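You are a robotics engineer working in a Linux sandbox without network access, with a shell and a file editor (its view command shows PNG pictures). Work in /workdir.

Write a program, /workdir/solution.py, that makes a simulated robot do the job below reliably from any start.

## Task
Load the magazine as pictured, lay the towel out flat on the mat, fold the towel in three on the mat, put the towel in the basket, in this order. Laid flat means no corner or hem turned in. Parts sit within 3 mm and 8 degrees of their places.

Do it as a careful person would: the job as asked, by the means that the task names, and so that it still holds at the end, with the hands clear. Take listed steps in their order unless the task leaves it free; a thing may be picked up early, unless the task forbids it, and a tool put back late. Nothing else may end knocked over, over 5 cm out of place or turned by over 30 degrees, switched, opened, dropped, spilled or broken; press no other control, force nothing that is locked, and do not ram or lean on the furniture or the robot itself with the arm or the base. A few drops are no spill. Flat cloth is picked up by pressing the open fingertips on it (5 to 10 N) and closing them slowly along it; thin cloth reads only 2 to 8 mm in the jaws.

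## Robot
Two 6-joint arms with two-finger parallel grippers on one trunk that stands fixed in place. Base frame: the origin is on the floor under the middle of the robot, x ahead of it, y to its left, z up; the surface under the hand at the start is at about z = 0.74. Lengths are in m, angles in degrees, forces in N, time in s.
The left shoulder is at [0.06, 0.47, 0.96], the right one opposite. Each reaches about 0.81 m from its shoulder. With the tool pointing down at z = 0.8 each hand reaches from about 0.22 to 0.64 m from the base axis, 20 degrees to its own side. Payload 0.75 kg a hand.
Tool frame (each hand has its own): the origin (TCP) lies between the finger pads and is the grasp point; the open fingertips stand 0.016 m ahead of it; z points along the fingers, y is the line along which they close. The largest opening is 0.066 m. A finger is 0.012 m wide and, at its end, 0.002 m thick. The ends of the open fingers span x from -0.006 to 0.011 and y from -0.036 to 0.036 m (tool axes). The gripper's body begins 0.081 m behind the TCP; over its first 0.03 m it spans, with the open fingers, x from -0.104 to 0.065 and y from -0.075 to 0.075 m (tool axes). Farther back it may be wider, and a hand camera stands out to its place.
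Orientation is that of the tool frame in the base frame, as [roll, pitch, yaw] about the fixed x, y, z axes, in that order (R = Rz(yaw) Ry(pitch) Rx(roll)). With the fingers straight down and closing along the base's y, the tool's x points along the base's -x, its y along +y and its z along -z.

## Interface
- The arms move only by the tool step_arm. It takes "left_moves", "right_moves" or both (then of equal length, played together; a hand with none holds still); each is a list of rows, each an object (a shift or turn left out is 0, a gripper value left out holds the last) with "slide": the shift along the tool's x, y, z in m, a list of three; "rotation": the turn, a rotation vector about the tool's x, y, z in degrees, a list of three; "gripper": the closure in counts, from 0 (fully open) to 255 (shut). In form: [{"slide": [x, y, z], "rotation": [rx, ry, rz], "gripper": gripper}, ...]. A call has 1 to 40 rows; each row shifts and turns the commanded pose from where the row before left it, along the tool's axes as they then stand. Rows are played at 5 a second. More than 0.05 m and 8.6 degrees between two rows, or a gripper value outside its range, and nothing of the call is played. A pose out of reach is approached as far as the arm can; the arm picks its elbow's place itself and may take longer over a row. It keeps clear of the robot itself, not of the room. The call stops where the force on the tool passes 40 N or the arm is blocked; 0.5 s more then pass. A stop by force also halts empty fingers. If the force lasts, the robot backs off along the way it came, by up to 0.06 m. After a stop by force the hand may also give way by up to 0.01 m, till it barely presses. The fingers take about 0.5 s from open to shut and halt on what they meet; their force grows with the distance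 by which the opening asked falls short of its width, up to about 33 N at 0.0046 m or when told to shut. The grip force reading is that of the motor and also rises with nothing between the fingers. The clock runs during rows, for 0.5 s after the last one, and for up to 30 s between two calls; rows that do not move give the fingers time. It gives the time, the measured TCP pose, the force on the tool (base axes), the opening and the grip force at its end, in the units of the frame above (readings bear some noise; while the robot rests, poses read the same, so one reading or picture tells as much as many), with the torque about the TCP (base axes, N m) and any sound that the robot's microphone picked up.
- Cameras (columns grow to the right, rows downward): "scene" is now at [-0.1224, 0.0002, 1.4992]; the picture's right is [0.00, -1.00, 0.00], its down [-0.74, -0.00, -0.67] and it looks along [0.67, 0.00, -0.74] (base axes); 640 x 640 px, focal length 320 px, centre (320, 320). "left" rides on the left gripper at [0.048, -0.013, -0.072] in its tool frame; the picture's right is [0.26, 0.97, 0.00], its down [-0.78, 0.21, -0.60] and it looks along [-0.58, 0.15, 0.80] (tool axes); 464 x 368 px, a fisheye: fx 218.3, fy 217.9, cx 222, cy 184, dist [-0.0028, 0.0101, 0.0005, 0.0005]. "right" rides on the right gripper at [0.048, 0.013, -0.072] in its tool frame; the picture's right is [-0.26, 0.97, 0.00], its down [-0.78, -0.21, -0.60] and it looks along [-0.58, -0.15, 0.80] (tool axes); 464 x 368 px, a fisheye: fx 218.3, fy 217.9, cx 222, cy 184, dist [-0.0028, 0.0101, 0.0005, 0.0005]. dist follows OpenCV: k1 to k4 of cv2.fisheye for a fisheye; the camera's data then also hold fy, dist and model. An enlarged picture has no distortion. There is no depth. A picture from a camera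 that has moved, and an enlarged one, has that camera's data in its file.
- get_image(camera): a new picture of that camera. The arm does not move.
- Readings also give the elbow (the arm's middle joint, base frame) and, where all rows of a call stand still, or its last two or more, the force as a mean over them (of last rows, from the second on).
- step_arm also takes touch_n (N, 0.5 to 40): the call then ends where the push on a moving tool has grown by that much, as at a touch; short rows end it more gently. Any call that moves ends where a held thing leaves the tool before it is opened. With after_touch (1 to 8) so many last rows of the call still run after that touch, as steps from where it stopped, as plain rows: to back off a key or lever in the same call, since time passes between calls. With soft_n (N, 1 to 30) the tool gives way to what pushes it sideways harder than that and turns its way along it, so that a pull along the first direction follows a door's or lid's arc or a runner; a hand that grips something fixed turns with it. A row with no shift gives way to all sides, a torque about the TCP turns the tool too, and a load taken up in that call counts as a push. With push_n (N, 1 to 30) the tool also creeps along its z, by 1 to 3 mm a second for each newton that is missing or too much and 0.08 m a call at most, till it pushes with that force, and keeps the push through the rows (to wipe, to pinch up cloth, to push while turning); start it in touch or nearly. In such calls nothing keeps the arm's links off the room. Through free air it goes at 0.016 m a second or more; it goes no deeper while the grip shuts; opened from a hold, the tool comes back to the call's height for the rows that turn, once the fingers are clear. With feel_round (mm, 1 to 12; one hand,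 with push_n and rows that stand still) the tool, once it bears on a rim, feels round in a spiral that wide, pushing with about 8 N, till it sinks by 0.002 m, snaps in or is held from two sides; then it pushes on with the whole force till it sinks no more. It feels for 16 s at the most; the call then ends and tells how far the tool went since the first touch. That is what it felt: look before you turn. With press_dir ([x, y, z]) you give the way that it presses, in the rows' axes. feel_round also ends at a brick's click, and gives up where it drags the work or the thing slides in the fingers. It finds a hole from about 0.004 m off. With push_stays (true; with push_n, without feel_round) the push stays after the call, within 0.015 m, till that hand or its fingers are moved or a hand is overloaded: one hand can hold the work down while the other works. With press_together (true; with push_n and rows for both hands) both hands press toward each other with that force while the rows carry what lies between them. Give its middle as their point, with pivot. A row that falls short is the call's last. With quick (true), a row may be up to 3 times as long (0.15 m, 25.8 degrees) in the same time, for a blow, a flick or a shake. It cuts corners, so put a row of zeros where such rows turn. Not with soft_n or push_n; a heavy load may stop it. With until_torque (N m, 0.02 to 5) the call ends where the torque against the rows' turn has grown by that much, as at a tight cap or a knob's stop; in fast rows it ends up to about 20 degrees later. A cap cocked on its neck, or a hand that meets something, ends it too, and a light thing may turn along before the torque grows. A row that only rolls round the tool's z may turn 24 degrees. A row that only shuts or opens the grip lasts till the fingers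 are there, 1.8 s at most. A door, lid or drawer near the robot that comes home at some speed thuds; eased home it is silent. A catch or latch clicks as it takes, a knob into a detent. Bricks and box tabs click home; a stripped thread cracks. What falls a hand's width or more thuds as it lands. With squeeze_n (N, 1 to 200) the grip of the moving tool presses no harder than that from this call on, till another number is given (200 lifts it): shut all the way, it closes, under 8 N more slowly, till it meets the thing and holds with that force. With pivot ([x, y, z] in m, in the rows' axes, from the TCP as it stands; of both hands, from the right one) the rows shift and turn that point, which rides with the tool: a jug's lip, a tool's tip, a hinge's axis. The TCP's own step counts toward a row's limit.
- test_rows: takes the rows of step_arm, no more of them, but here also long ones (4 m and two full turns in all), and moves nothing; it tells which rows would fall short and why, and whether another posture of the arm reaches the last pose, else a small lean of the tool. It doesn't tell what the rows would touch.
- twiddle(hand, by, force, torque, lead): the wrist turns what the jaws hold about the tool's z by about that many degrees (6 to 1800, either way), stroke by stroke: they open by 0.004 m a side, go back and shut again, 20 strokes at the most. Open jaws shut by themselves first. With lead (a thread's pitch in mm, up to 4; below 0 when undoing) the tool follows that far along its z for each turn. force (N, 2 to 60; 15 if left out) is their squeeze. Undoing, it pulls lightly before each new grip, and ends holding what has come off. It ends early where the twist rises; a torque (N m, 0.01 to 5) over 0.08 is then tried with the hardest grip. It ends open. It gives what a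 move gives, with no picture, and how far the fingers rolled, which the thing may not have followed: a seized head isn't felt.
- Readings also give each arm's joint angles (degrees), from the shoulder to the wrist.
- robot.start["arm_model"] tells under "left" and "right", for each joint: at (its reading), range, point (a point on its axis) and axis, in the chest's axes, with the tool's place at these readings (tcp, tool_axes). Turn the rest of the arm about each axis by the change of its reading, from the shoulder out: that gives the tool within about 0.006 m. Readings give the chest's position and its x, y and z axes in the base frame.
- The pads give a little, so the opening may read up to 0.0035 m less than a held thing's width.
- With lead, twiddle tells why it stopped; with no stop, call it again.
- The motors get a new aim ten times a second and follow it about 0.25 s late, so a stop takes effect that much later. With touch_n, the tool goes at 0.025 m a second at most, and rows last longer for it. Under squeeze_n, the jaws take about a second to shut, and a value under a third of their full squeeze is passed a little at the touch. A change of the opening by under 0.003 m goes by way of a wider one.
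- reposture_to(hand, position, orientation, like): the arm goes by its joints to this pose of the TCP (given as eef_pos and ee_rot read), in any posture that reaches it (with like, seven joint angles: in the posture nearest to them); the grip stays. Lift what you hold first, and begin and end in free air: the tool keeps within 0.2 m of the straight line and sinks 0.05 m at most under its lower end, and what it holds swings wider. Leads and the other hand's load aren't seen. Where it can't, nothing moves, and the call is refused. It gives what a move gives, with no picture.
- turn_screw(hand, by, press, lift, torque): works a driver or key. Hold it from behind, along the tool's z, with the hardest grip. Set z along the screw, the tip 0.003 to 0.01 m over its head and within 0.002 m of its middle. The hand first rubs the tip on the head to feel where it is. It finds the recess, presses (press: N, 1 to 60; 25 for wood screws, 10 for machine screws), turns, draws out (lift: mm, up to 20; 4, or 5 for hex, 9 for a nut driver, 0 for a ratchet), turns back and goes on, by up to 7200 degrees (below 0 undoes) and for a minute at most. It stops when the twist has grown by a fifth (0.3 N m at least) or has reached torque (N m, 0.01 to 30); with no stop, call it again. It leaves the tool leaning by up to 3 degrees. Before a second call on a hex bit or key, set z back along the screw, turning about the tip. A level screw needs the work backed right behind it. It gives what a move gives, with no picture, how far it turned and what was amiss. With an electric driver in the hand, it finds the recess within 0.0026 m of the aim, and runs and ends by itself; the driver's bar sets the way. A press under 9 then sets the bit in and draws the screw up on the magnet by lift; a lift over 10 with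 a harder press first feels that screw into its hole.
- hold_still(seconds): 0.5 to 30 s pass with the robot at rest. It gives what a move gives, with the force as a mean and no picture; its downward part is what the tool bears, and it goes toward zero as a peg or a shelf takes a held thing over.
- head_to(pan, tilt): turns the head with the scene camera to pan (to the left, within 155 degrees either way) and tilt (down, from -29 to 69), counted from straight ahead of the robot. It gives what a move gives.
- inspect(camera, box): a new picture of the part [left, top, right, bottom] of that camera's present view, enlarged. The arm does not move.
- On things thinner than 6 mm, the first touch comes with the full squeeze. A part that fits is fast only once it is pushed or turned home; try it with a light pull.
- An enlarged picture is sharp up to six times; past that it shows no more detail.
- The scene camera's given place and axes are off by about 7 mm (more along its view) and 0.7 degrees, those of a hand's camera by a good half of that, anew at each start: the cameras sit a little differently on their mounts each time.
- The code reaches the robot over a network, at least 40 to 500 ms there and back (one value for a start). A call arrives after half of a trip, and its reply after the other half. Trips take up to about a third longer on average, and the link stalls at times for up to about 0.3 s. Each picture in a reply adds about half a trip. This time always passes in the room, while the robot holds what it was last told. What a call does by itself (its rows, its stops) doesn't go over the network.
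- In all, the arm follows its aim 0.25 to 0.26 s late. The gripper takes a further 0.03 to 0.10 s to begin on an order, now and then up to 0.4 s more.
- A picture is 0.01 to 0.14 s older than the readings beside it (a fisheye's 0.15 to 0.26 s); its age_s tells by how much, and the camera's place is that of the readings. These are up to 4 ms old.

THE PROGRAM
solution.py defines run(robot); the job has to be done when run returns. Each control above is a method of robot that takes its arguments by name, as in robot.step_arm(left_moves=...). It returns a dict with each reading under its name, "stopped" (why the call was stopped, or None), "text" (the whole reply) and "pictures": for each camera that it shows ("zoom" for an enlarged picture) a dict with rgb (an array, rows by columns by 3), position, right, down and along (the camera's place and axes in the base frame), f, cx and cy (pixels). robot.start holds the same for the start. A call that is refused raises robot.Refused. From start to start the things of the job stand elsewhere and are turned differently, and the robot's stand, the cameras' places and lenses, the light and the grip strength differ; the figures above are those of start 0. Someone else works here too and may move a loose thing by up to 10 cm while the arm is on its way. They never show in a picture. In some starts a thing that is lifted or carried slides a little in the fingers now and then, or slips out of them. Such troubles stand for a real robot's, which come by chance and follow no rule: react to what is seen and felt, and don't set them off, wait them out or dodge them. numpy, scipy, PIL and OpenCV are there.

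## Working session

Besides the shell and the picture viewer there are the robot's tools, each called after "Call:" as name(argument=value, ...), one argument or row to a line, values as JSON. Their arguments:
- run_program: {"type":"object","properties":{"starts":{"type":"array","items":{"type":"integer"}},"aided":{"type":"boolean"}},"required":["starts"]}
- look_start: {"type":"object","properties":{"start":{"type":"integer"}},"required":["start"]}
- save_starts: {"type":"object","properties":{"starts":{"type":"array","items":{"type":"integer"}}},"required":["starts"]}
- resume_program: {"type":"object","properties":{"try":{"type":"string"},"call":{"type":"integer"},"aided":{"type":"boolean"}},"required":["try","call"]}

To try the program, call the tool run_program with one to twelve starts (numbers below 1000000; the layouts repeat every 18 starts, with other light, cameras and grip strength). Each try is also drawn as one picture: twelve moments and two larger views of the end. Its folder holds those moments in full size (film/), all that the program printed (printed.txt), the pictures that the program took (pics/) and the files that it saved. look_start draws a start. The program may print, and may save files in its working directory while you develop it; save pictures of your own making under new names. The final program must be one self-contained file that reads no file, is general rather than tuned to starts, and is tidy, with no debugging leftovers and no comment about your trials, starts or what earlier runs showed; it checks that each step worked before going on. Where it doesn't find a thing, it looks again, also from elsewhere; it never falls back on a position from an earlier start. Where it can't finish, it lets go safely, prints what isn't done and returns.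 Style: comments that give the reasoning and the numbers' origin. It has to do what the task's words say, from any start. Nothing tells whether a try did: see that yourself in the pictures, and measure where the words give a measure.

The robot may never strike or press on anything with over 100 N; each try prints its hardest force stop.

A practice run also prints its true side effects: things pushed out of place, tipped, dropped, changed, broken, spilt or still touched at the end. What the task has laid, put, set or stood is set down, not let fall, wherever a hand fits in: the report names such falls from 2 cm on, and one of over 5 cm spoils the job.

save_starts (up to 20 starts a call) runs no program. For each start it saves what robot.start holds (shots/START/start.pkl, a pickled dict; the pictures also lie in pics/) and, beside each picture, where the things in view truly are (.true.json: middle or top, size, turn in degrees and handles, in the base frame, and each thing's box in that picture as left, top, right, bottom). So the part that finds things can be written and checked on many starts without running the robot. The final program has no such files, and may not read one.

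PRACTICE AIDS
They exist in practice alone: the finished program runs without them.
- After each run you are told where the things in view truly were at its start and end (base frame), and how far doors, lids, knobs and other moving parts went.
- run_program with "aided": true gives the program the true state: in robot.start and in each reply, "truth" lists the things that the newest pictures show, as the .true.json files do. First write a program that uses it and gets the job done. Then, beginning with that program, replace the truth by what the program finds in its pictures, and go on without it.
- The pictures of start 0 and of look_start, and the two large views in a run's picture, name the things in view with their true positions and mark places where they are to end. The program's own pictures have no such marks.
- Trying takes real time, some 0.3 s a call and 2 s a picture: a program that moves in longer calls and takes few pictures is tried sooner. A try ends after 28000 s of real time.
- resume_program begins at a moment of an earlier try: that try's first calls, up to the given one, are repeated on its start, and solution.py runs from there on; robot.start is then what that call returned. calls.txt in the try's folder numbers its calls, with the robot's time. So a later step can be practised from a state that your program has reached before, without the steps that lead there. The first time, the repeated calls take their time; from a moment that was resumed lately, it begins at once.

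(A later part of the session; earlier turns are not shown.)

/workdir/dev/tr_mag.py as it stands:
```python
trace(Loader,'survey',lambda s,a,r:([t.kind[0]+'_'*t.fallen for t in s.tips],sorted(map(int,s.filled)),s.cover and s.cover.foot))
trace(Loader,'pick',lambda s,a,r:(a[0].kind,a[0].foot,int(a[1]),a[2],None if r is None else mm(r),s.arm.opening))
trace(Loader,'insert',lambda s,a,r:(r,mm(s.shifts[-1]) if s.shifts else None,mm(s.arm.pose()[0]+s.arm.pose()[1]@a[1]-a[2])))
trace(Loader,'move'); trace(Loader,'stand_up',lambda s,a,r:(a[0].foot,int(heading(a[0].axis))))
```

View /workdir/m.png

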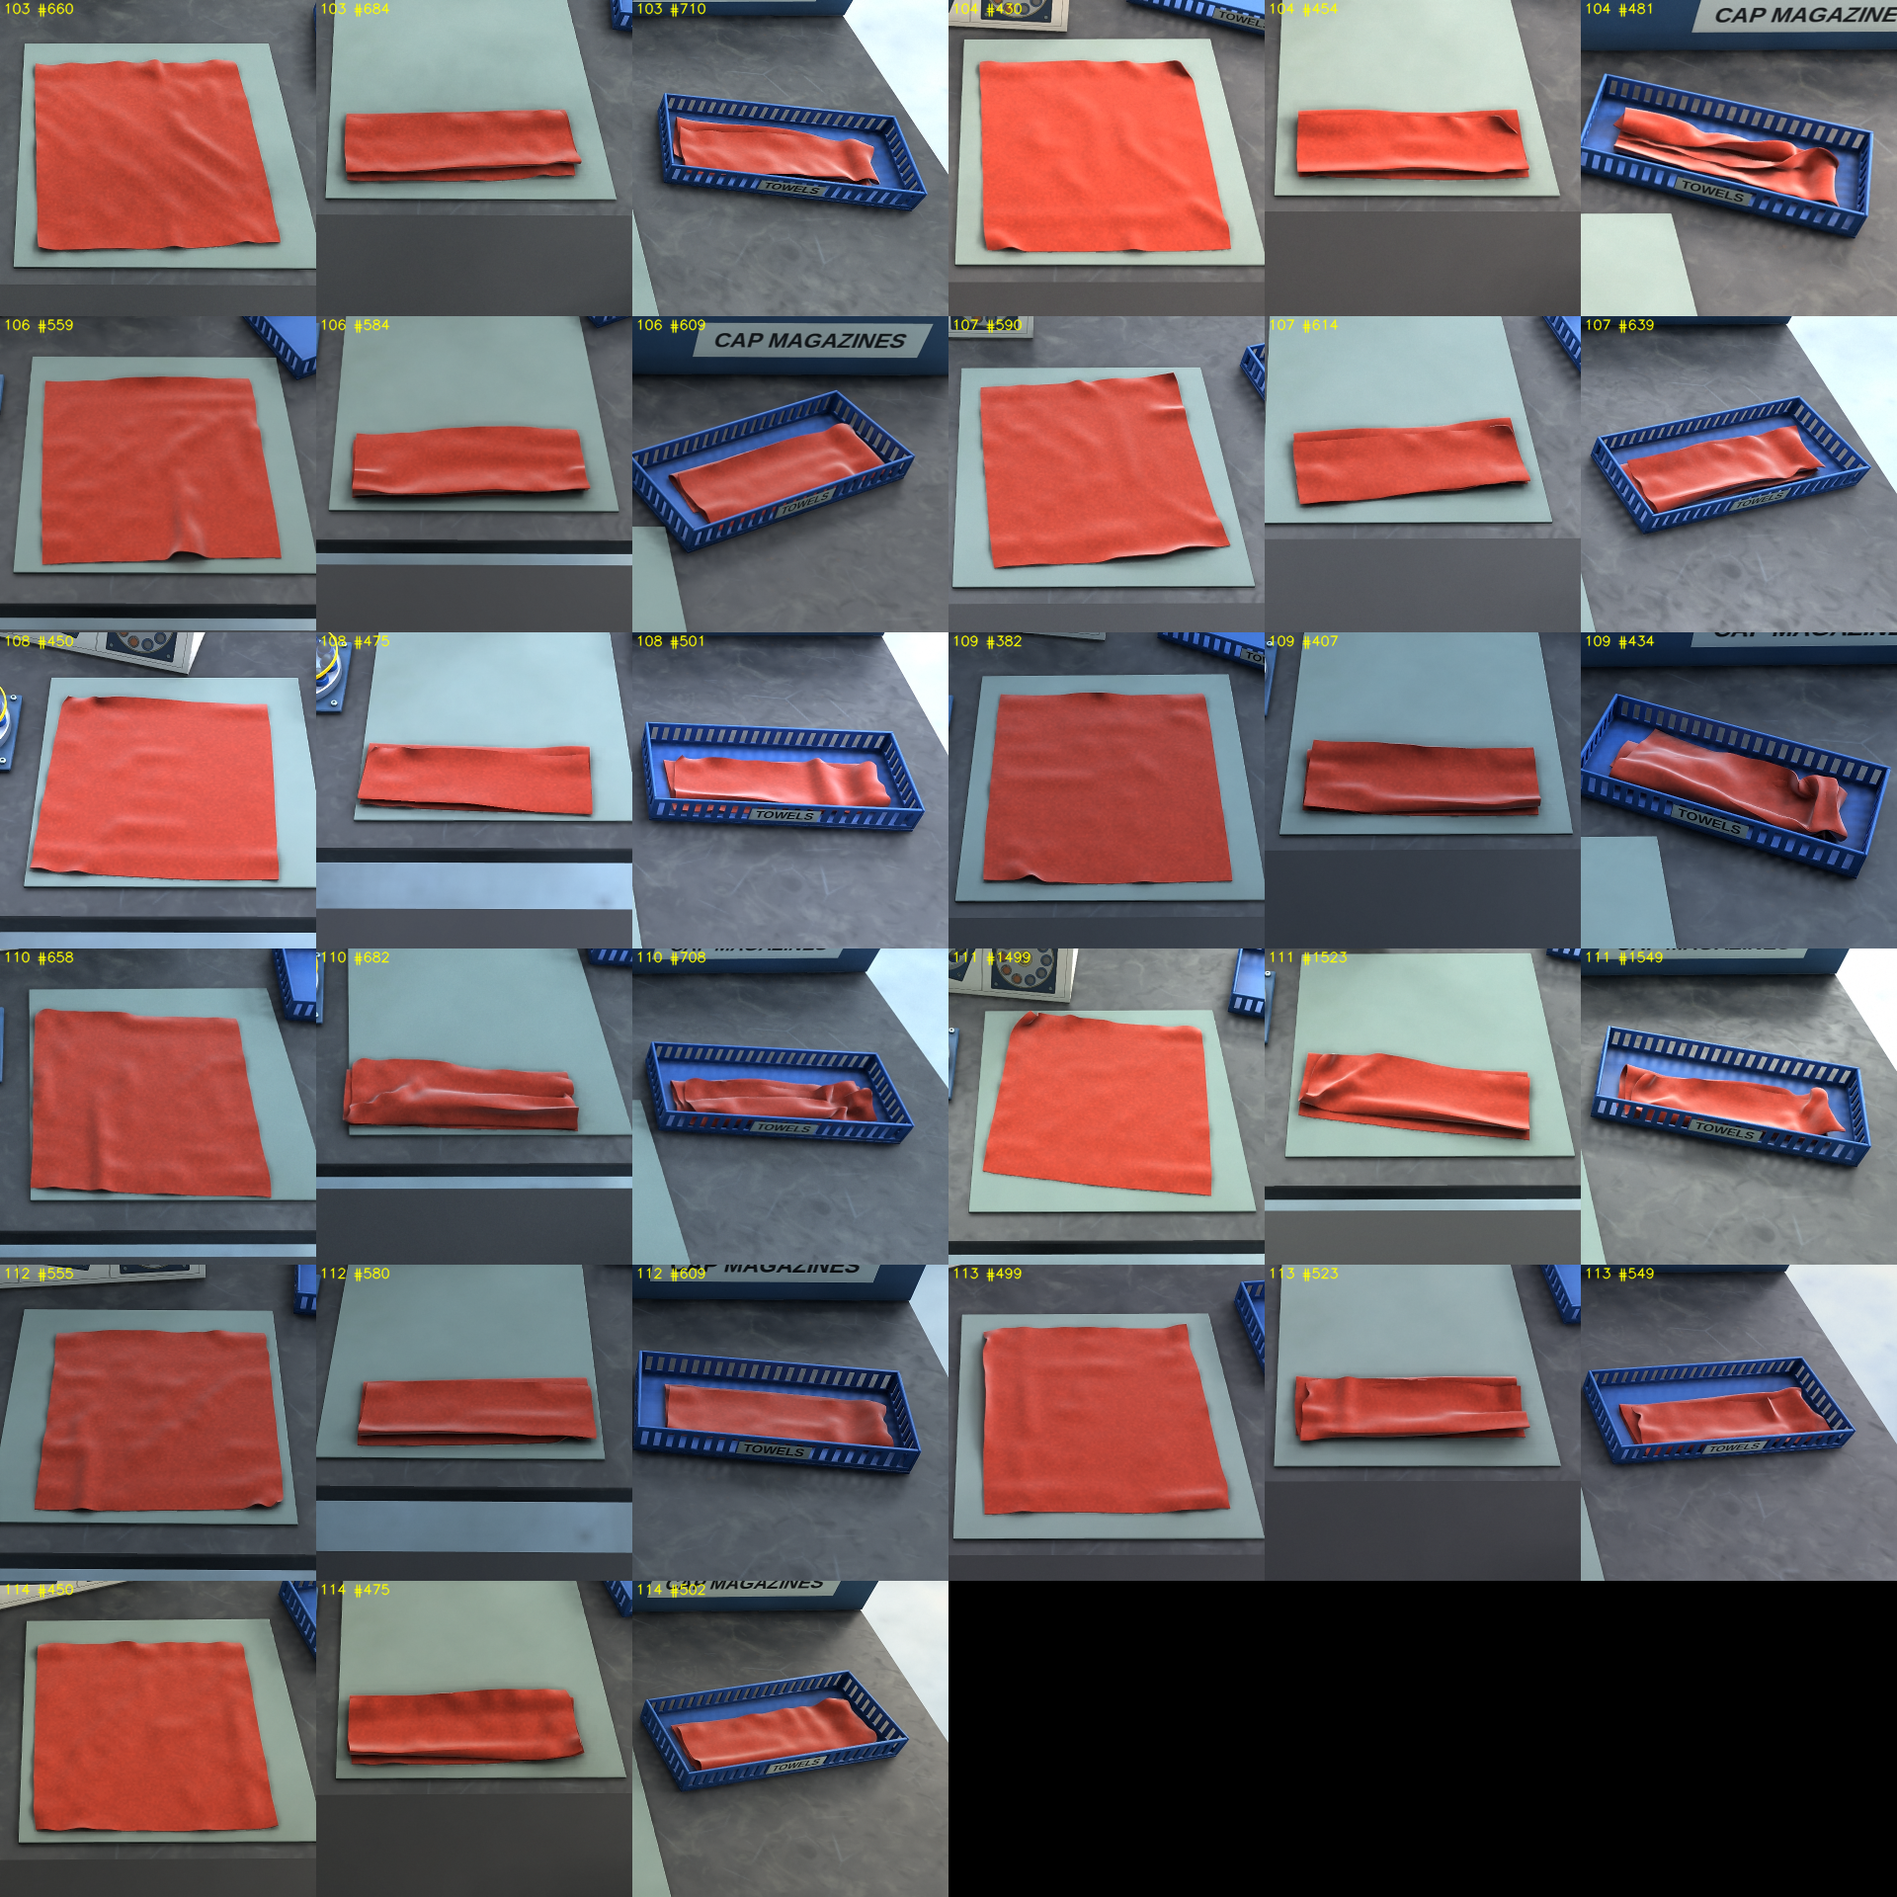

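View /workdir/m2.png

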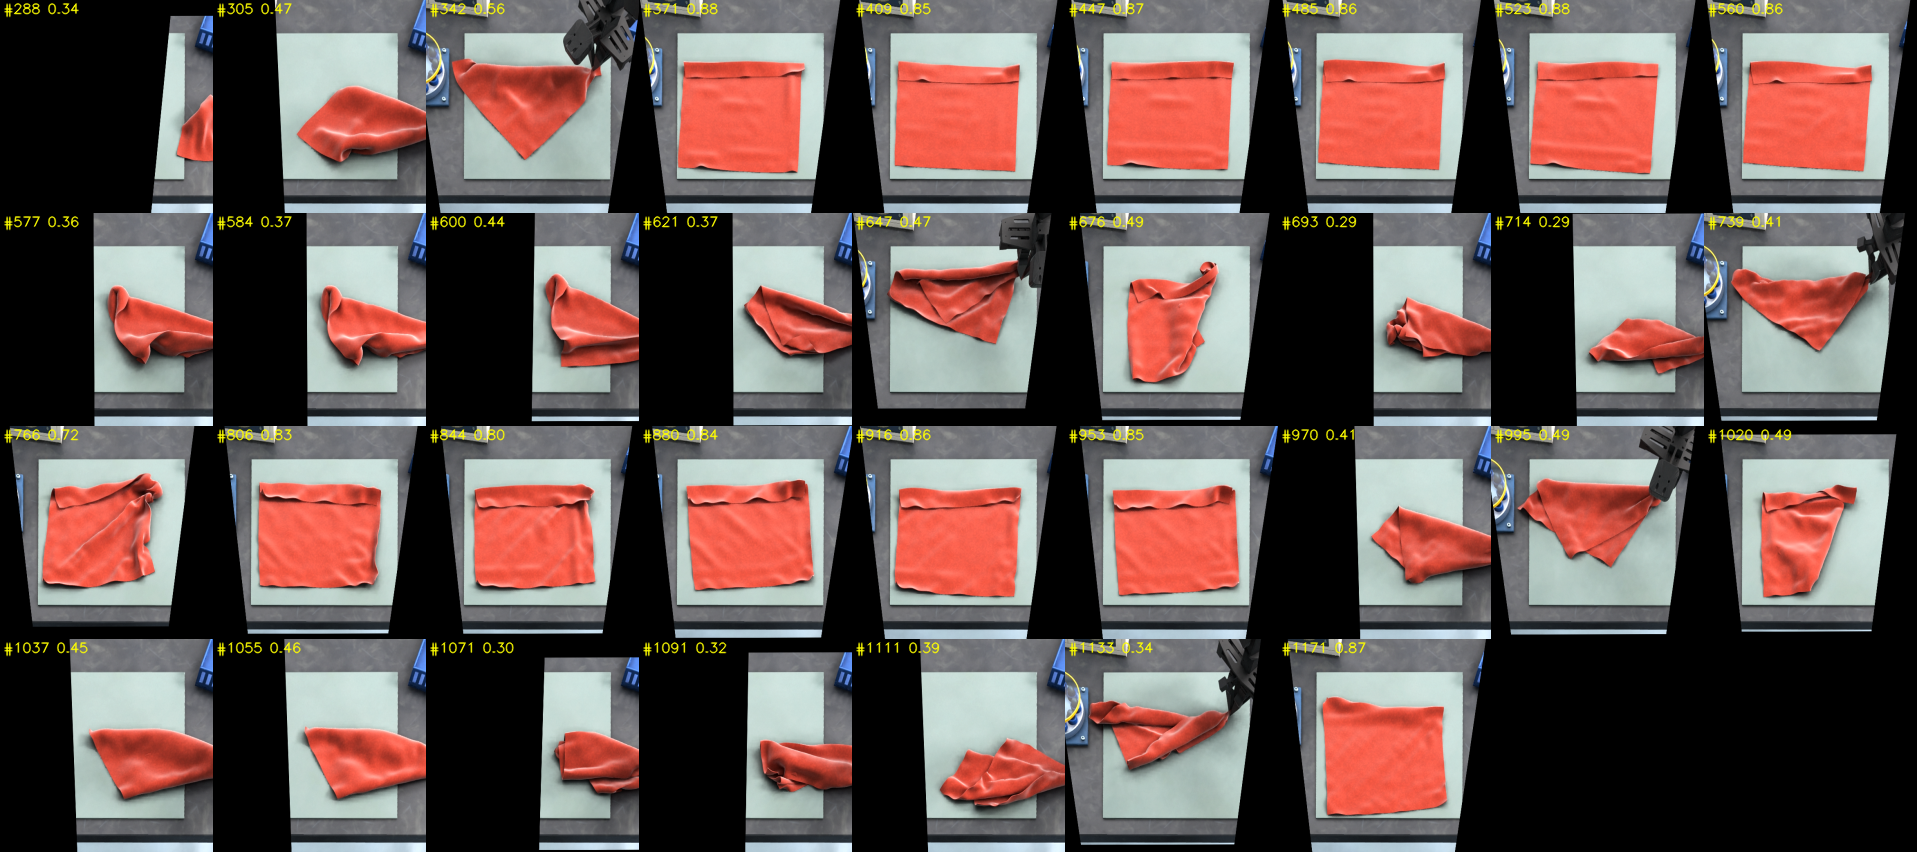

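```bash
cd /workdir && ./mkwhole.sh >/dev/null; cp sol_056.py solution.py; sed -n '/^def calibrate_head/,/^def finger/p' src/c_calibration.py; sed -n '/^def calibrate(/,$p' src/c_calibration.py; sed -n '/^def calibrate_arm/,/^def parked/p' src/c_calibration.py; sed -n 345,375p runs/056_start105/calls.txt | tr '\n' ';'; cat build.sh; grep -n "def dump_state" -A6 dev/*.py | head -12
```

```text
def calibrate_head(rig):
    """Find the mat and correct the head's camera so that it shows a level square of the
    right size. From here on the mat defines the coordinates."""
    for pan, tilt in ((0, 52), (-8, 46), (8, 58)):
        rig.take(rig.robot.head_to(pan=pan, tilt=tilt))
        mat = find_mat(rig.look())
        if mat is None:
            continue
        view = rig.look_over(mat.centre, 0.22)
        fit = fit_camera_to_mat(view, mat)
        if fit is not None:
            rig.head_fix = fit[0] - view.p, fit[1] @ view.R.T
            rig.look()
            return mat
    raise Trouble("the mat was not found")


def finger_end_bearings(view, arm):
def calibrate(rig):
    for arm in rig.arms:
        rig.anchor(arm)
    park(rig, *rig.arms)
    mat = calibrate_head(rig)
    for arm in rig.arms:
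        calibrate_arm(rig, arm, mat)
        park(rig, arm)
    return mat
def calibrate_arm(rig, arm, mat):
    """Fit the joints' offsets and the camera's mount to views of the mat and of the fingers."""
    s = arm.side
    sightings, fingers = [], []

    def sight():
        view = rig.look(arm)
        fit = fit_camera_to_mat(view, mat)
        if fit is not None:
            sightings.append((view.raw, fit[2], fit[3]))

    def misses(x):
        errors = x[:6], x[6:9], x[9:]
        parts = [off_the_sides(rays, *arm.place_camera(*raw, errors), mat)[np.arange(len(rays)), sides] * 218
                 for raw, rays, sides in sightings]
        return parts, [(unit(turn(x[12:]).T @ (edge - x[9:12])) - ray) * 218 for ray, edge in fingers]

    def solve():
        # The priors are the sizes of the errors that the robot's data give.
        spread = np.r_[np.radians([2, 1.5, 1.5, 4, 4, 4]), 0.008, 0.008, 0.002, [0.005] * 3, [0.008] * 3]
        x = np.r_[arm.offsets, arm.shift, arm.mount]
        for tolerance in (5, 0.5):
            def residuals(x):
                edges, ends = misses(x)
                return np.concatenate([0.5 * robust(e / tolerance) for e in edges] + [e / 0.1 for e in ends] + [x / spread])
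            x = least_squares(residuals, x, method="lm").x
        arm.goal = arm.goal + x[:6] - arm.offsets
        arm.offsets, arm.shift, arm.mount = x[:6], x[6:9], x[9:]
        return np.median(np.abs(np.concatenate(misses(x)[0])))

    # Stations over the robot's half of the mat, clear of the card behind it. They spread over
    # reach, height and the turn of the wrist: x and y from the mat's middle, z, yaw, lean, roll.
    stations = [(-0.14, 0.08, 0.87, -10, 0, 0), (-0.08, 0.06, 0.80, -30, 0, 0), (-0.10, 0.05, 0.97, 20, 5, 12),
                (-0.08, 0.24, 0.98, -75, -5, -10), (-0.03, 0.22, 0.90, -85, 0, 0), (-0.19, 0.12, 0.90, -15, 15, -12),
                (-0.12, 0.14, 1.02, -50, -12, 10), (-0.08, 0.12, 0.89, -110, 0, 0), (-0.14, 0.2, 1.05, -30, 5, 0),
                (-0.12, 0.1, 0.94, 40, 0, 0)]
    for x, y, z, yaw, lean, roll in stations:
        p = at_height(mat.centre + [x, s * y, 0], z)
        R = arm.leaned_out(p, pointing(s * yaw, lean) @ turn([np.radians(s * roll), 0, 0]))
        if R is None:
            continue
        rig.go(arm, p, R, swing=True, speed=0.25, opening=0.05, rest=2)
        if z > 0.85:
            sight()
        else:
            # Low over the mat, both finger ends stand out against it.
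            for opening in (0.06, 0.025):
                rig.grip(arm, opening, rest=3)
                fingers += finger_end_bearings(rig.enlarge([110, 60, 334, 284], arm), arm)
        if len(sightings) >= 7:
            break
    if len(sightings) < 4 or len(fingers) < 2 or solve() > 0.6:
        raise Trouble("the %s arm could not be calibrated" % arm.name)


def parked(arm):
345 484.2 s step_arm;346 485.2 s step_arm;347 486.2 s step_arm;348 487.2 s step_arm;349 489.1 s step_arm;350 490.1 s step_arm;351 493.1 s step_arm;352 494.5 s step_arm;353 495.9 s step_arm;354 498.5 s step_arm;355 499.5 s step_arm;356 500.5 s step_arm;357 503.5 s step_arm;358 508.6 s step_arm;359 509.8 s step_arm;360 511.2 s step_arm;361 512.4 s step_arm;362 517.4 s step_arm;363 518.2 s step_arm;364 523.6 s step_arm;365 523.7 s get_image;366 523.8 s inspect;367 536.0 s step_arm;368 537.4 s step_arm;369 537.4 s inspect;370 538.9 s step_arm;371 539.8 s step_arm;372 540.8 s step_arm;373 541.8 s step_arm;374 543.6 s step_arm;375 544.6 s step_arm;#!/bin/bash
# usage: build.sh experiment.py   (dev build)
cd /workdir; cat src/[a-y]_*.py > lib.py; cat lib.py dev/hooks.py "$@" > solution.py; python3 chk.py solution.py
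dev/hooks.py:34:def dump_state(rig,mat):
dev/hooks.py-35-    pickle.dump(dict(head=rig.head_fix,mat=(mat.centre,mat.yaw),arms={a.name:(a.offsets,a.shift,a.mount) for a in rig.arms}),open('state.pkl','wb'))
dev/hooks.py-36-def show(rig,arm,tag=''):
dev/hooks.py-37-    p,R=arm.pose(); q,Q=arm.aim()
dev/hooks.py-38-    log('  [%.0f]'%rig.reply['time_s'],tag,arm.name,p.round(4),'err',((p-q)*1e3).round(1),np.degrees(turn_vector(R@Q.T)).round(1),'F',arm.force,'w',arm.opening)
dev/hooks.py-39-def truth(rig,name):
dev/hooks.py-40-    return [t for t in rig.truth if t['name']==name]
```

```bash
cd /workdir && cmp solution.py sol_056.py && echo same && wc -l solution.py && ls && grep -n -i -E "start [0-9]+|trial|earlier run|debug|TODO|truth|pickle|open\(" solution.py | head -20
```

```text
same
2581 solution.py
build.sh
chk.py
corn.pkl
cornD.pkl
corners.pkl
cups.pkl
dev
dv.py
e.py
e51.py
e52.py
e53.py
e70.py
e71.py
ed.py
fits.pkl
lg.sh
lib.py
lib_old.py
m.png
m0.png
m1.png
m2.png
mk.sh
mkstate.py
mkwhole.sh
mock.py
mont.py
o1.txt
o2.txt
pics
plot.py
pst.py
runs
sh.py
shots
sol_056.py
solution.py
src
src_034
src_035
src_041
src_047
src_049
src_050
src_051
src_052
src_055
src_056
start0
t1.py
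t10.py
t11.py
t12.py
t13.py
t14.py
t15.py
t16.py
t17.py
t18.py
t2.py
t20.py
t21.py
t22.py
t23.py
t24.py
t25.py
t26.py
t27.py
t28.py
t29.py
t3.py
t30.py
t31.py
t32.py
t33.py
t34.py
t35.py
t36.py
t37.py
t38.py
t4.py
t40.py
t41.py
t42.py
t5.py
t51.py
t52.py
t53.py
t54.py
t55.py
t56.py
t57.py
t6.py
t60.py
t61.py
t62.py
t63.py
t64.py
t65.py
t66.py
t67.py
t68.py
t6b.py
t7.py
t70.py
t71.py
t72.py
t73.py
t74.py
t75.py
t76.py
t77.py
t8.py
t80.py
t81.py
t9.py
```

```bash
cd /workdir && grep -n "^def \|^class \|    def " src/h_laundry.py src/z_main.py | head -80
```

```text
src/h_laundry.py:8:def slope(span, drop):
src/h_laundry.py:14:class Laundry(Hands):
src/h_laundry.py:17:    def __init__(self, rig, room):
src/h_laundry.py:29:    def trail(self, inward):
src/h_laundry.py:39:        def stage(q, lean):
src/h_laundry.py:48:    def hold_true_corner(self, cloth):
src/h_laundry.py:74:    def first_in_reach(self, arm, corners):
src/h_laundry.py:86:    def pair(self, middle, height, width, axes):
src/h_laundry.py:95:    def hang(self, middle, drop, axes, most):
src/h_laundry.py:109:    def lay(self, drop, most):
src/h_laundry.py:123:    def open_out(self, cloth):
src/h_laundry.py:138:    def near_corners(self, cloth):
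src/h_laundry.py:153:    def near_tips(self, cloth):
src/h_laundry.py:164:    def lay_again(self, corners):
src/h_laundry.py:177:    def turn_out(self, cloth, done):
src/h_laundry.py:199:    def smooth(self, cloth, done):
src/h_laundry.py:221:    def flick(self, cloth, tips, done):
src/h_laundry.py:231:    def touch_up(self, cloth, lenience, strokes, flicks, tugs):
src/h_laundry.py:246:    def lay_flat(self):
src/h_laundry.py:282:    def fold(self, cloth):
src/h_laundry.py:291:        def grip(arm, R):
src/h_laundry.py:294:        def arc(arm, R):
src/h_laundry.py:320:    def way_into_basket(self, R):
src/h_laundry.py:325:        def pose(u, height):
src/h_laundry.py:343:    def stow(self, cloth):
src/h_laundry.py:350:        def grip(R):
src/h_laundry.py:376:    def is_folded(self, cloth):
src/h_laundry.py:382:    def is_stowed(self):
src/h_laundry.py:389:    def find_basket(self):
src/h_laundry.py:398:    def fold_and_stow(self, cloth, done):
src/h_laundry.py:413:    def run(self, done):
src/z_main.py:11:def attempt(step, *arguments):
src/z_main.py:21:def run(robot):
```

```bash
cd /workdir && sed -n 160,282p src/h_laundry.py && grep -n "def stroke" -A75 src/g_*.py | head -150
```

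```text
                nearby = (np.vstack([side[:80] for side in tip.sides]) - tip.point) @ legs.T
                tip.moved(tip.point + nearby.min(0) @ legs, legs)
        return corners

    def lay_again(self, corners):
        """Take the near hem's ends and lay the towel anew. The pinches close across that hem:
        their pleats then run along it, and the towel hangs at its full width."""
        beyond = np.cross(corners[self.left].point - corners[self.right].point, UP)
        axes, beside = {}, [parked(self.right)]
        for arm in self.arms:
            axes[arm] = self.corner_stance(arm, corners[arm].led_by(beyond, (0.009, 0.014)), 30, beside)
            beside = self.corner_grip(corners[arm], axes[arm]).course()
        for arm in self.arms:
            self.take(arm, corners[arm], axes[arm])
        self.lay(0.26, 0.29)
        self.let_go(*self.arms)

    def turn_out(self, cloth, done):
        """Turn out the flap that laying leaves on the far hem. One fingertip holds the towel while
        the other slides against the flap's edge; once a part has tipped over, the rest follows.
        The line is the one where most is missing, or near the middle, and not among those `done`.
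        Returns whether there was one."""
        box = cloth.box()
        lines = [(far - near + 0.1 * abs(station), station, near, far)
                 for station, near, far in cloth.spans(0, np.linspace(-1, 1, 21) * (box.size[1] / 2 - 0.025))
                 if 0.012 < TOWEL_SIDE - (far - near) < 0.09 and all(abs(s - station) > 0.03 for s in done)]
        # A flap may fall back unless its edge is pushed well past the fold, so lines where the
        # arm's reach allows that come first.
        for past in (0.6, 0.3):
            for _, station, near, far in sorted(lines):
                # The raised fold hides about 8 mm of the flap's width; the stroke begins 2 cm before its edge.
                flap = max(TOWEL_SIDE - (far - near), 0.022) + 0.008
                start, hold = box.point([far - flap - 0.02, station]), box.point([near + 0.025, station])
                done.append(station)
                if self.stroke(cloth, start, box.axes[0], (0.02 + (1 + past) * flap, 0.012 + 2 * flap), hold, 0.04):
                    return True
                done.pop()
        return False

    def smooth(self, cloth, done):
        """Pull the towel taut where it is narrowest, across or lengthwise, on a line that is not
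        among those `done`. Returns whether there was one."""
        box = cloth.box()
        lines = [(high - low, axis, station, low, high) for axis in (0, 1)
                 for station, low, high in cloth.spans(axis, np.linspace(-1, 1, 13) * (box.size[1 - axis] / 2 - 0.018))
                 if TOWEL_SIDE - (high - low) > 0.008 and all(a != axis or abs(s - station) > 0.03 for a, s in done)]
        for _, axis, station, low, high in sorted(lines):
            middle, along = box.centre + station * box.axes[1 - axis], box.axes[axis]
            # What the whole box lacks is made up mostly on the side that is wrinkled.
            rough = np.array([cloth.unevenness(middle + 0.7 * hem * along, 0.045) for hem in (high, low)]) ** 2
            ends = box.size[axis] / 2 + (TOWEL_SIDE - box.size[axis]) * rough / rough.sum()
            ways = [(middle + (hem - sign * 0.012) * along, middle + sign * (end - 0.008) * along)
                    for sign, hem, end in zip((1, -1), (high, low), ends)]
            done.append((axis, station))
            try:
                self.tug(dict(zip(self.arms if axis == 1 or station > 0 else self.arms[::-1], ways)))
                return True
            except OutOfReach:
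                done.pop()
        return False

    def flick(self, cloth, tips, done):
        """Sweep a fingertip outwards over the first of these corners that is not among those `done`.
        A tip that has curled up stays so even while the towel hangs. Returns whether there was one."""
        for tip in tips:
            if all(norm(tip.point - point) > 0.05 for point in done):
                done.append(tip.point)
                inward = unit(cloth.centre - tip.point)
                return self.stroke(cloth, tip.point + 0.04 * inward, -inward, (0.05, 0.065), cloth.centre, 0)
        return False

    def touch_up(self, cloth, lenience, strokes, flicks, tugs):
        """Mend one fault of a towel that is spread out; the lists note what has been done since
        it was laid. Returns False if there is nothing that a fingertip could do."""
        tips = cloth.tips()
        blunt = np.array([tip.bluntness() for tip in tips]) / lenience
        if blunt[2:].max() > 1:
            return self.flick(cloth, [tips[k] for k in (2, 3) if blunt[k] > 1], flicks)
        if not cloth.lies_flat(lenience) and len(strokes) < 3 and self.turn_out(cloth, strokes):
            return True
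        if cloth.share < 0.94:
            return False
        if self.flick(cloth, [tips[k] for k in (0, 1) if blunt[k] > 1], flicks):
            return True
        return blunt.max() < 1.2 and len(tugs) < 2 and self.smooth(cloth, tugs)

    def lay_flat(self):
        """Work on the towel till it is seen flat on the mat, and return it as seen."""
        layings, mishaps, setbacks, (strokes, flicks, tugs) = 0, 0, 0, ([], [], [])
        while layings < 18 and mishaps < 20:
            try:
                cloth = self.see()
                # Each pinch leaves a slight curl, so after many layings a tip may stay some millimetres shorter.
                lenience = np.interp(layings, [5, 11], [1, 1.4])
                # The mat's edge is only 4 mm high, and a hem may reach a little over it.
                placed = self.mat.outside(cloth.outline).max() < 0.012
                flat = placed and cloth.lies_flat(lenience)
                if flat and cloth.share > 0.98:
                    return cloth
                if layings and placed and cloth.is_spread() and self.touch_up(cloth, lenience, strokes, flicks, tugs):
                    continue
                if flat:
                    return cloth
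                # A hem that has been held and has not opened the towel was a fold.
                corners = (self.near_tips(cloth) if cloth.share > 0.78
                           else cloth.share > (0.62 if layings else 0.5) and self.near_corners(cloth))
                layings, strokes, flicks, tugs = layings + 1, [], [], []
                # What five layings by the hem have not shaken out, a fresh start may. A corner
                # that has stayed curled while it hung is a worse sign, and counts twice.
                setbacks += 1 + (cloth.share > 0.78 and max(tip.bluntness() for tip in cloth.tips()[2:]) > 1.3)
                if corners and setbacks < 6:
                    self.lay_again(corners)
                else:
                    setbacks = 0
                    self.open_out(cloth)
            except Trouble as trouble:
                mishaps += 1
                self.recover(trouble)
        raise Trouble("the towel would not lie flat")

    # --- folding ---

    def fold(self, cloth):
330:    def stroke(self, cloth, start, way, lengths, hold, pressed):
331-        """Slide a fingertip over the cloth, by the greater of two lengths or as far as its arm
332-        reaches, but by the lesser at least. It bears on the cloth for the first stretch, `pressed`,
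333-        and then just clears it. A fingertip of the other hand holds the cloth in place: at `hold`,
334-        or as far to its own side of that as it must. Returns whether they could."""
335-        arms = sorted(self.arms, key=lambda arm: norm(start - arm.shoulder) - norm(hold - arm.shoulder))
336-        for shift in (0, 0.03, 0.06, 0.09):
337-            for arm in arms:
338-                other, place = self.rig.other(arm), hold - arm.side * shift * self.mat.axes[1]
339-                reached = [length for length in np.linspace(*lengths, 8) if self.excess(arm, start + length * way) < 0]
340-                if not reached or self.excess(other, place) > 0 or cloth.depth(place) < 0.012:
341-                    continue
342-                try:
343-                    stage = self.fingertips({arm: (start, start + reached[-1] * way), other: (place, place)},
344-                                            {arm: STROKE_FORCE, other: HOLD_FORCE if pressed else STROKE_FORCE})
345-                except OutOfReach:
346-                    withdraw(self.rig, self.room, *self.arms)
347-                    continue
348-                stages = [stage(min(length / reached[-1], 1)) for length in (pressed, 1.25 * pressed, reached[-1])]
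349-                for later in stages[1:]:
350-                    later[arm] = raised(later[arm], 0.0065)
351-                self.move(*stages, speed=0.03, rest=2)
352-                self.rise(self.arms)
353-                return True
354-        return False
355-
356-    def tug(self, ways):
357-        """Slide a fingertip of each hand from start to end, taking the cloth along.
358-        Cloth that is pulled too hard keeps wrinkles, so this ends once the hands fall behind."""
359-        stage = self.fingertips(ways, dict.fromkeys(ways, 3))
360-
361-        def behind():
362-            return sum((arm.aim()[0] - arm.pose()[0]) @ unit(end - start) for arm, (start, end) in ways.items())
363-
364-        first, longest = behind(), max(norm(end - start) for start, end in ways.values())
365-        for share in np.linspace(0, 1, int(np.ceil(longest / 0.006)) + 1)[1:]:
366-            self.move(stage(share), speed=0.03, rest=1)
367-            if behind() - first > 0.016:
368-                break
369-        self.rise(ways)
```

```bash
cd /workdir && cat t73.py | head -60; cat dev/hooks.py | head -80; cat mkwhole.sh build.sh; ls runs | tail -15
```

```text
from mock import *
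import sys
for run in sys.argv[1:]:
    arms,mat,room=offline(run)
    rig,H,g=make(int(run.split('start')[1])%18)
    for a,b in zip(rig.arms,arms): a.offsets,a.shift,a.mount=b.offsets,b.shift,b.mount
    for a in rig.arms: a.goal=a.solve(*parked(a)); a.joints=a.goal.copy()
    room.posts=[(room.magazine.centre,0.062,TABLE_Z+0.05,0)]; rig.room=room; H=Laundry(rig,room)
    out=[]
    for arm in rig.arms:
      for dy in (0.06,0.12):
        y=mat.centre[1]+arm.side*dy; best=None
        for d in np.arange(0.73,0.64,-0.004):
            x=arm.shoulder[0]+np.sqrt(d*d-(y-arm.shoulder[1])**2); way=[np.array([x-0.1,y,CLOTH_Z]),np.array([x,y,CLOTH_Z])]
            try: R=H.stance(arm,lambda R:[H.over(p,R) for p in way],heading(way[0]-arm.shoulder),90,16); best=(round(d,3),round(x,3),round(np.degrees(np.arccos(-R[2,2]))),round(wrap(yaw_of(R)-heading(way[0]-arm.shoulder)))); break
            except OutOfReach: pass
        out.append((arm.name[0],dy,best))
    print(run,mat.centre[:2],str(out).replace('np.float64',''))

# ---- development hooks (not part of the final program) ----
import pickle, time, base64, zlib
np.set_printoptions(precision=4,suppress=True,linewidth=170)
_N=[0]; LAGS=[]
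def log(*a):
    with open('log.txt','a') as f: print(*a,file=f)
def mm(x): return (np.asarray(x)*1e3).round(1)
def trace(cls,name,fmt=lambda s,a,r:r):
    f=getattr(cls,name)
    def g(s,*a,**k):
        r=f(s,*a,**k); log('[%.0f #%d v%d]'%(_RIG[0].reply['time_s'],_RIG[0].robot.n,_N[0]),name,fmt(s,a,r)); return r
    setattr(cls,name,g)
_RIG=[None]
def _wrap():
    c0=Rig._correct
    def corr(self,view,arm):
        v=c0(self,view,arm); _N[0]+=1
        d={k:x for k,x in v.__dict__.items()}; d['rgb']=cv2.imencode('.png',v.rgb[...,::-1])[1]
        d['cam']=arm.name if arm else 'scene'; d['poses']={a.name:a.pose() for a in self.arms}; d['open']={a.name:a.opening for a in self.arms}
        import traceback; d['who']=[f.name for f in traceback.extract_stack()[-7:-1]]
        d['t']=self.reply['time_s']; d['truth']=getattr(self,'truth',None); v.n=_N[0]
        pickle.dump(d,open('v%03d.pkl'%_N[0],'wb')); return v
    Rig._correct=corr
    t0=Rig.take
    def take(self,r):
        if 'truth' in r: self.truth=r['truth']
        odd={k:x for k,x in r.items() if not k.startswith(('left_','right_','chest','head','time','left joints','right joints','text','truth','pictures')) and x}
        odd={k:x for k,x in odd.items() if not k.startswith(('stopped ','stops so')) and 'stops so far' not in k}
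        if odd: log('  [%.0f]'%r['time_s'],str(odd)[:260])
        return t0(self,r)
    Rig.take=take
_wrap()
def dump_state(rig,mat):
    pickle.dump(dict(head=rig.head_fix,mat=(mat.centre,mat.yaw),arms={a.name:(a.offsets,a.shift,a.mount) for a in rig.arms}),open('state.pkl','wb'))
def show(rig,arm,tag=''):
    p,R=arm.pose(); q,Q=arm.aim()
    log('  [%.0f]'%rig.reply['time_s'],tag,arm.name,p.round(4),'err',((p-q)*1e3).round(1),np.degrees(turn_vector(R@Q.T)).round(1),'F',arm.force,'w',arm.opening)
def truth(rig,name):
    return [t for t in rig.truth if t['name']==name]
def run(robot):
    t0=time.time()
    try: main(robot)
    except Exception as e:
        import traceback; log(traceback.format_exc()); print('EXC',repr(e),[f.name for f in traceback.extract_tb(e.__traceback__)][2:])
    finally:
        pickle.dump(LAGS,open('lags.pkl','wb')); print('wall',round(time.time()-t0))
def towel_truth(rig):
    t=truth(rig,'towel'); return (np.array(t[0]['own_corners'])+rig.tshift,t[0]['lies_open']) if t else (None,None)
def begin(robot):
    rig=Rig(robot); mat=calibrate(rig); dump_state(rig,mat)
    if 'truth' in robot.start: rig.tshift=mat.centre-[x for x in robot.start['truth'] if x['name']=='mat'][0]['top']
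    return rig,mat
_c0=Rig.look; _e0=Rig.enlarge
class _Spy:
    def __init__(s,robot,rig): s.r=robot; s.rig=rig; s.n=0
    def __getattr__(s,k):
        f=getattr(s.r,k)
        if not callable(f) or k=='Refused': return f
        def g(**kw):
            r=f(**kw); s.n+=1
            if isinstance(r,dict) and 'truth' in r: s.rig.truth=r['truth']
            return r
        return g
_i0=Rig.__init__
def _init(self,robot): _i0(self,robot); _RIG[0]=self; self.robot=_Spy(robot,self)
Rig.__init__=_init
def resume(robot,run):
    """state of an earlier run is embedded by build.sh as STATE"""
    st,model,tm=pickle.loads(zlib.decompress(base64.b64decode(STATE)))
    class R0:
        Refused=robot.Refused
        def __getattr__(s,k): return getattr(robot,k)
    r=R0(); r.start=dict(robot.hold_still(seconds=0.5)); r.start['arm_model']=model
    r.start['pictures']={n:robot.get_image(camera=n)['pictures'][n] for n in ('left','right')}
    rig=Rig(r); rig.head_fix=st['head']; mat=Rectangle(st['mat'][0],st['mat'][1],[0.36,0.36]); rig.tshift=mat.centre-tm
    for a in rig.arms:
        a.offsets,a.shift,a.mount=st['arms'][a.name]; a.goal=a.joints+a.offsets; rig.anchor(a)
    dump_state(rig,mat); rig.look()
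    return rig,mat
#!/bin/bash
cd /workdir; sed 's/^def run(robot)/def main(robot)/' src/z_main.py > dev/whole.py
cat >> dev/whole.py <<'EOT'
_cal=calibrate
def calibrate(rig):
    mat=_cal(rig); dump_state(rig,mat)
    if 'truth' in rig.robot.start: rig.tshift=mat.centre-[x for x in rig.robot.start['truth'] if x['name']=='mat'][0]['top']
    return mat
EOT
./build.sh dev/tr_mag.py dev/tr_tow.py dev/whole.py
#!/bin/bash
# usage: build.sh experiment.py   (dev build)
cd /workdir; cat src/[a-y]_*.py > lib.py; cat lib.py dev/hooks.py "$@" > solution.py; python3 chk.py solution.py
055_start69
055_start70
055_start71
056_start103
056_start104
056_start105
056_start106
056_start107
056_start108
056_start109
056_start110
056_start111
056_start112
056_start113
056_start114
```

```bash
cd /workdir && sed -n 268,330p src/g_*.py && grep -n "def excess" -A14 src/*.py && grep -n "def reach_on_mat" -A22 src/*.py && grep -n "def stance" -A40 src/*.py | cut -d- -f3- | head -70
```

```text
            try:
                R = self.stance(arm, lambda R: grip(R).course(), heading(p - arm.shoulder), 90, 4, 0.056)
            except OutOfReach:
                continue
            self.hover(arm, raised(grip(R).pose(0.056), 0.03), MAX_OPENING)
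            if self.pinch({arm: grip(R)}, start=0.03):
                return grip(R).inward
            raise Trouble("the %s hand got no hold of the towel" % arm.name)
        raise OutOfReach("the towel is out of the %s hand's reach" % arm.name)

    def let_go(self, *arms):
        """Set the held cloth down, open the fingers and rise."""
        poses = {arm: [self.over(*arm.aim(), gap, 0.03) for gap in np.arange(0.005, 0.04, 0.004)] for arm in arms}
        self.move({arm: next((pose for pose in poses[arm] if self.room.clearance(*pose, 0.03) > 0.002), arm.aim())
                   for arm in arms}, speed=0.06)
        for arm in arms:
            del self.grips[arm]
        self.move({arm: arm.aim() for arm in arms}, opening=0.03, rest=2)
        self.rise(arms)

    def give_up_hold(self):
        """After a mishap: lay down whatever is held, on the mat if it hangs free."""
        held, self.grips = [arm for arm in self.grips if self.holds(arm)], {}
        for arm in self.arms:
            if arm not in held:
                self.rig.grip(arm, 0.03, 2)
        withdraw(self.rig, self.room, *(arm for arm in self.arms if arm not in held))
        for arm in held:
            p, R = arm.aim()
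            if p[2] > MAT_Z + 0.1:
                p, R = at_height(self.mat.point([-0.05, 0.1 * arm.side]), p[2]), self.turned(arm, 0, self.mat.centre)
                self.rig.go(arm, *self.reaching(arm, p, R), speed=0.12, swing=True, persist=True)
            lows = (self.reaching(arm, at_height(p, z), R) for z in np.arange(MAT_Z + 0.02, p[2], 0.02))
            low = next((pose for pose in lows if self.room.passable(arm, arm.goal, [pose], 0.03)), arm.aim())
            self.rig.go(arm, *low, speed=0.12, persist=True)
            self.rig.grip(arm, 0.03, 2)

    def recover(self, trouble):
        print("Trying again, as %s." % trouble)
        try:
            self.give_up_hold()
        except Trouble as further:
            print("Letting go where the hands are, as %s." % further)
            for arm in self.arms:
                self.rig.grip(arm, 0.03, 2)

    def fingertips(self, ways, forces):
        """Press a fingertip of each hand, shut, on the first point of its way along the cloth.
        Returns a function that gives the stage at a share of the ways."""
        axes, beside = {}, None
        for arm in sorted(ways, key=lambda arm: -norm(ways[arm][-1] - arm.shoulder)):
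            axes[arm] = self.stance(arm, lambda R: [self.over(p, R) for p in ways[arm]], heading(ways[arm][0] - arm.shoulder),
                                    90, 16, beside=beside)
            beside = [self.over(p, axes[arm], gap) for p, gap in zip(ways[arm], (0.05, 0))]
        # The hands swing in from the far side, so the one that goes nearest comes first.
        for arm in sorted(ways, key=lambda arm: ways[arm][0][0]):
            self.hover(arm, self.over(ways[arm][0], axes[arm]), 0.0)
        heights = self.press({arm: self.over(ways[arm][0], axes[arm]) for arm in ways}, forces)
        return lambda share: {arm: self.over(start + share * (end - start), axes[arm], heights[arm])
                              for arm, (start, end) in ways.items()}

    def stroke(self, cloth, start, way, lengths, hold, pressed):
src/g_hands.py:104:    def excess(self, arm, p):
src/g_hands.py-105-        """How far a point of the mat lies beyond a fingertip's reach; below 0 within it."""
src/g_hands.py-106-        return norm((p - arm.shoulder)[:2]) - self.farthest[arm]
src/g_hands.py-107-
src/g_hands.py-108-    def turned(self, arm, angle, p):
src/g_hands.py-109-        """Upright axes for the way to p, with the hand turned by an angle or as far as its wrist goes."""
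src/g_hands.py-110-        here, R = arm.aim()
src/g_hands.py-111-        old, new = heading(here - arm.shoulder), heading(p - arm.shoulder)
src/g_hands.py-112-        return pointing(new + np.clip(wrap(yaw_of(R) - old) + old - new + angle, -145, 145))
src/g_hands.py-113-
src/g_hands.py-114-    def stance(self, arm, plan, yaw, slack, lean, opening=0.0, beside=None):
src/g_hands.py-115-        """Tool axes R with level jaws that let an arm work through the poses `plan(R)`, as near to
src/g_hands.py-116-        `yaw` and `lean` as reach and room allow. The yaw may differ by `slack` degrees; with 90,
src/g_hands.py-117-        any will do. `beside` holds the other hand's poses, if it is to move."""
src/g_hands.py-118-        options = [(abs(tilt - lean) + abs(off) * (0.5 if slack == 90 else 1) + flip / 9, yaw + off + flip, tilt)
src/g_hands.py:93:    def reach_on_mat(self, arm):
src/g_hands.py-94-        """How far from its shoulder a fingertip gets, with the hand leaned till its camera nearly
src/g_hands.py-95-        touches. As in `stance`, 1 cm is kept for corrections."""
src/g_hands.py-96-        outward = heading(self.mat.centre - arm.shoulder)
src/g_hands.py-97-        R = pointing(outward + 15 * arm.side, 44)
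src/g_hands.py-98-        for distance in np.arange(0.75, 0.65, -0.002):
src/g_hands.py-99-            p = at_height(arm.shoulder + distance * direction(outward), MAT_Z + 0.008)
src/g_hands.py-100-            if arm.reaches(p + 0.01 * unit(p - arm.shoulder), R):
src/g_hands.py-101-                break
src/g_hands.py-102-        return distance - 0.002
src/g_hands.py-103-
src/g_hands.py-104-    def excess(self, arm, p):
src/g_hands.py-105-        """How far a point of the mat lies beyond a fingertip's reach; below 0 within it."""
src/g_hands.py-106-        return norm((p - arm.shoulder)[:2]) - self.farthest[arm]
src/g_hands.py-107-
src/g_hands.py-108-    def turned(self, arm, angle, p):
src/g_hands.py-109-        """Upright axes for the way to p, with the hand turned by an angle or as far as its wrist goes."""
src/g_hands.py-110-        here, R = arm.aim()
src/g_hands.py-111-        old, new = heading(here - arm.shoulder), heading(p - arm.shoulder)
src/g_hands.py-112-        return pointing(new + np.clip(wrap(yaw_of(R) - old) + old - new + angle, -145, 145))
src/g_hands.py-113-
src/g_hands.py-114-    def stance(self, arm, plan, yaw, slack, lean, opening=0.0, beside=None):
src/g_hands.py-115-        """Tool axes R with level jaws that let an arm work through the poses `plan(R)`, as near to
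src/e_magazine.py:272:    def stances(self, part, foot, lean, spare):
        """The yaws, each with a cost, at which the hand fits round the part at this foot."""
        arm, p, outward = self.arm, foot + part.grip(lean), heading(foot - self.arm.shoulder)
        found = []
        for yaw in YAWS:
            R = pointing(yaw, lean)
            if all(arm.reaches(p + step, R) for step in (0.008 * direction(outward), 0.035 * UP)):
                free = self.room.clearance(p, R, 2 * part.radius + spare, skip=part.foot)
                if free > 0.002:
                    # Narrow gaps count against a yaw, and so does a nearly straight wrist, which turns wildly.
                    straight = max(15 - np.degrees(abs(arm.solve(p, R)[4])), 0)
                    failed = sum(norm(foot - other) < 0.01 and abs(yaw - tried) < 20 for other, tried in self.failures)
                    found.append((abs(wrap(yaw - outward)) + 8000 * max(0.008 - free, 0) + 5 * straight + 80 * failed, yaw))
        return found

    def plan(self, part, goal):
        """The hand's yaws at the part and at its place, and its lean, which has to be the same at
        both; None if there are none. Upright fingers that face away from the shoulder are best."""
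        for lean in sorted(range(-24, 37, 4), key=lambda lean: abs(lean) + 10 * (lean < 0)):
            places = self.stances(part, goal, lean, 0.008)
            picks = self.stances(part, part.foot, lean, 0.014) if places else []
            pairs = sorted((cost + other + abs(pick - place) / 2, pick, place) for cost, pick in picks for other, place in places)
            for _, *yaws in pairs[:8]:
                joints = self.arm.solve(part.foot + part.grip(lean), pointing(yaws[0], lean))
                if self.room.passable(self.arm, joints, part.carrying(self.magazine, goal, yaws, lean), 2 * part.radius, part.foot):
                    return yaws, lean
        return None

    def holds(self, part):
        """The jaws read up to 3.5 mm less than what they hold (robot's data)."""
        return abs(self.arm.opening - 2 * part.radius + 0.0015) < 0.003

    def descend(self, p, R, opening):
        """Come down to a pose within a millimetre or two, by correcting 12 mm over it."""
        rig, arm = self.rig, self.arm
        rig.go(arm, p + 0.012 * UP, R, speed=0.06, opening=opening)
        rig.correct(arm)
        rig.go(arm, p, speed=0.04)
        if abs((arm.pose()[0] - p)[2]) > 0.0015:
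            # The first correction can overshoot; the second starts from a settled arm.
            rig.correct(arm)

src/g_hands.py:114:    def stance(self, arm, plan, yaw, slack, lean, opening=0.0, beside=None):
        """Tool axes R with level jaws that let an arm work through the poses `plan(R)`, as near to
        `yaw` and `lean` as reach and room allow. The yaw may differ by `slack` degrees; with 90,
        any will do. `beside` holds the other hand's poses, if it is to move."""
        options = [(abs(tilt - lean) + abs(off) * (0.5 if slack == 90 else 1) + flip / 9, yaw + off + flip, tilt)
                   for tilt in range(-12, 53, 4) for off in range(-slack, slack + 1, 15) for flip in ((0, 180) if slack == 90 else (0,))]
        other = self.rig.other(arm)
        postures = [other.solve(*pose) for pose in beside] if beside else [other.goal]
        beside = np.vstack([arm_shape(other, joints) for joints in postures])
        for _, turned, tilt in sorted(options):
            try:
                poses = plan(pointing(turned, tilt))
                poses = [raised(poses[1], 0.05), raised(poses[0], 0.05)] + poses + [raised(poses[-1], 0.035)]
                # The wrist must keep one posture, as it turns wildly where it is nearly straight.
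                # 1 cm of reach is kept for corrections.
                roll, bend = np.degrees([arm.solve(p + extra * unit(p - arm.shoulder), R)[3:5]
                                         for p, R in poses for extra in (0.01, -0.01)]).T
                if (np.abs(roll).max() < 85 and (bend * np.sign(bend[0])).min() > 10
                        and all(apart(arm_shape(arm, arm.solve(*pose)), beside) > 0.018 for pose in poses)
                        and self.room.passable(arm, arm.solve(*poses[0]), poses, opening, margin=0.003)):
                    return pointing(turned, tilt)
            except OutOfReach:
                continue
        raise OutOfReach("the %s hand cannot get at the towel" % arm.name)

    # --- motions ---

    def move(self, *stages, **options):
```

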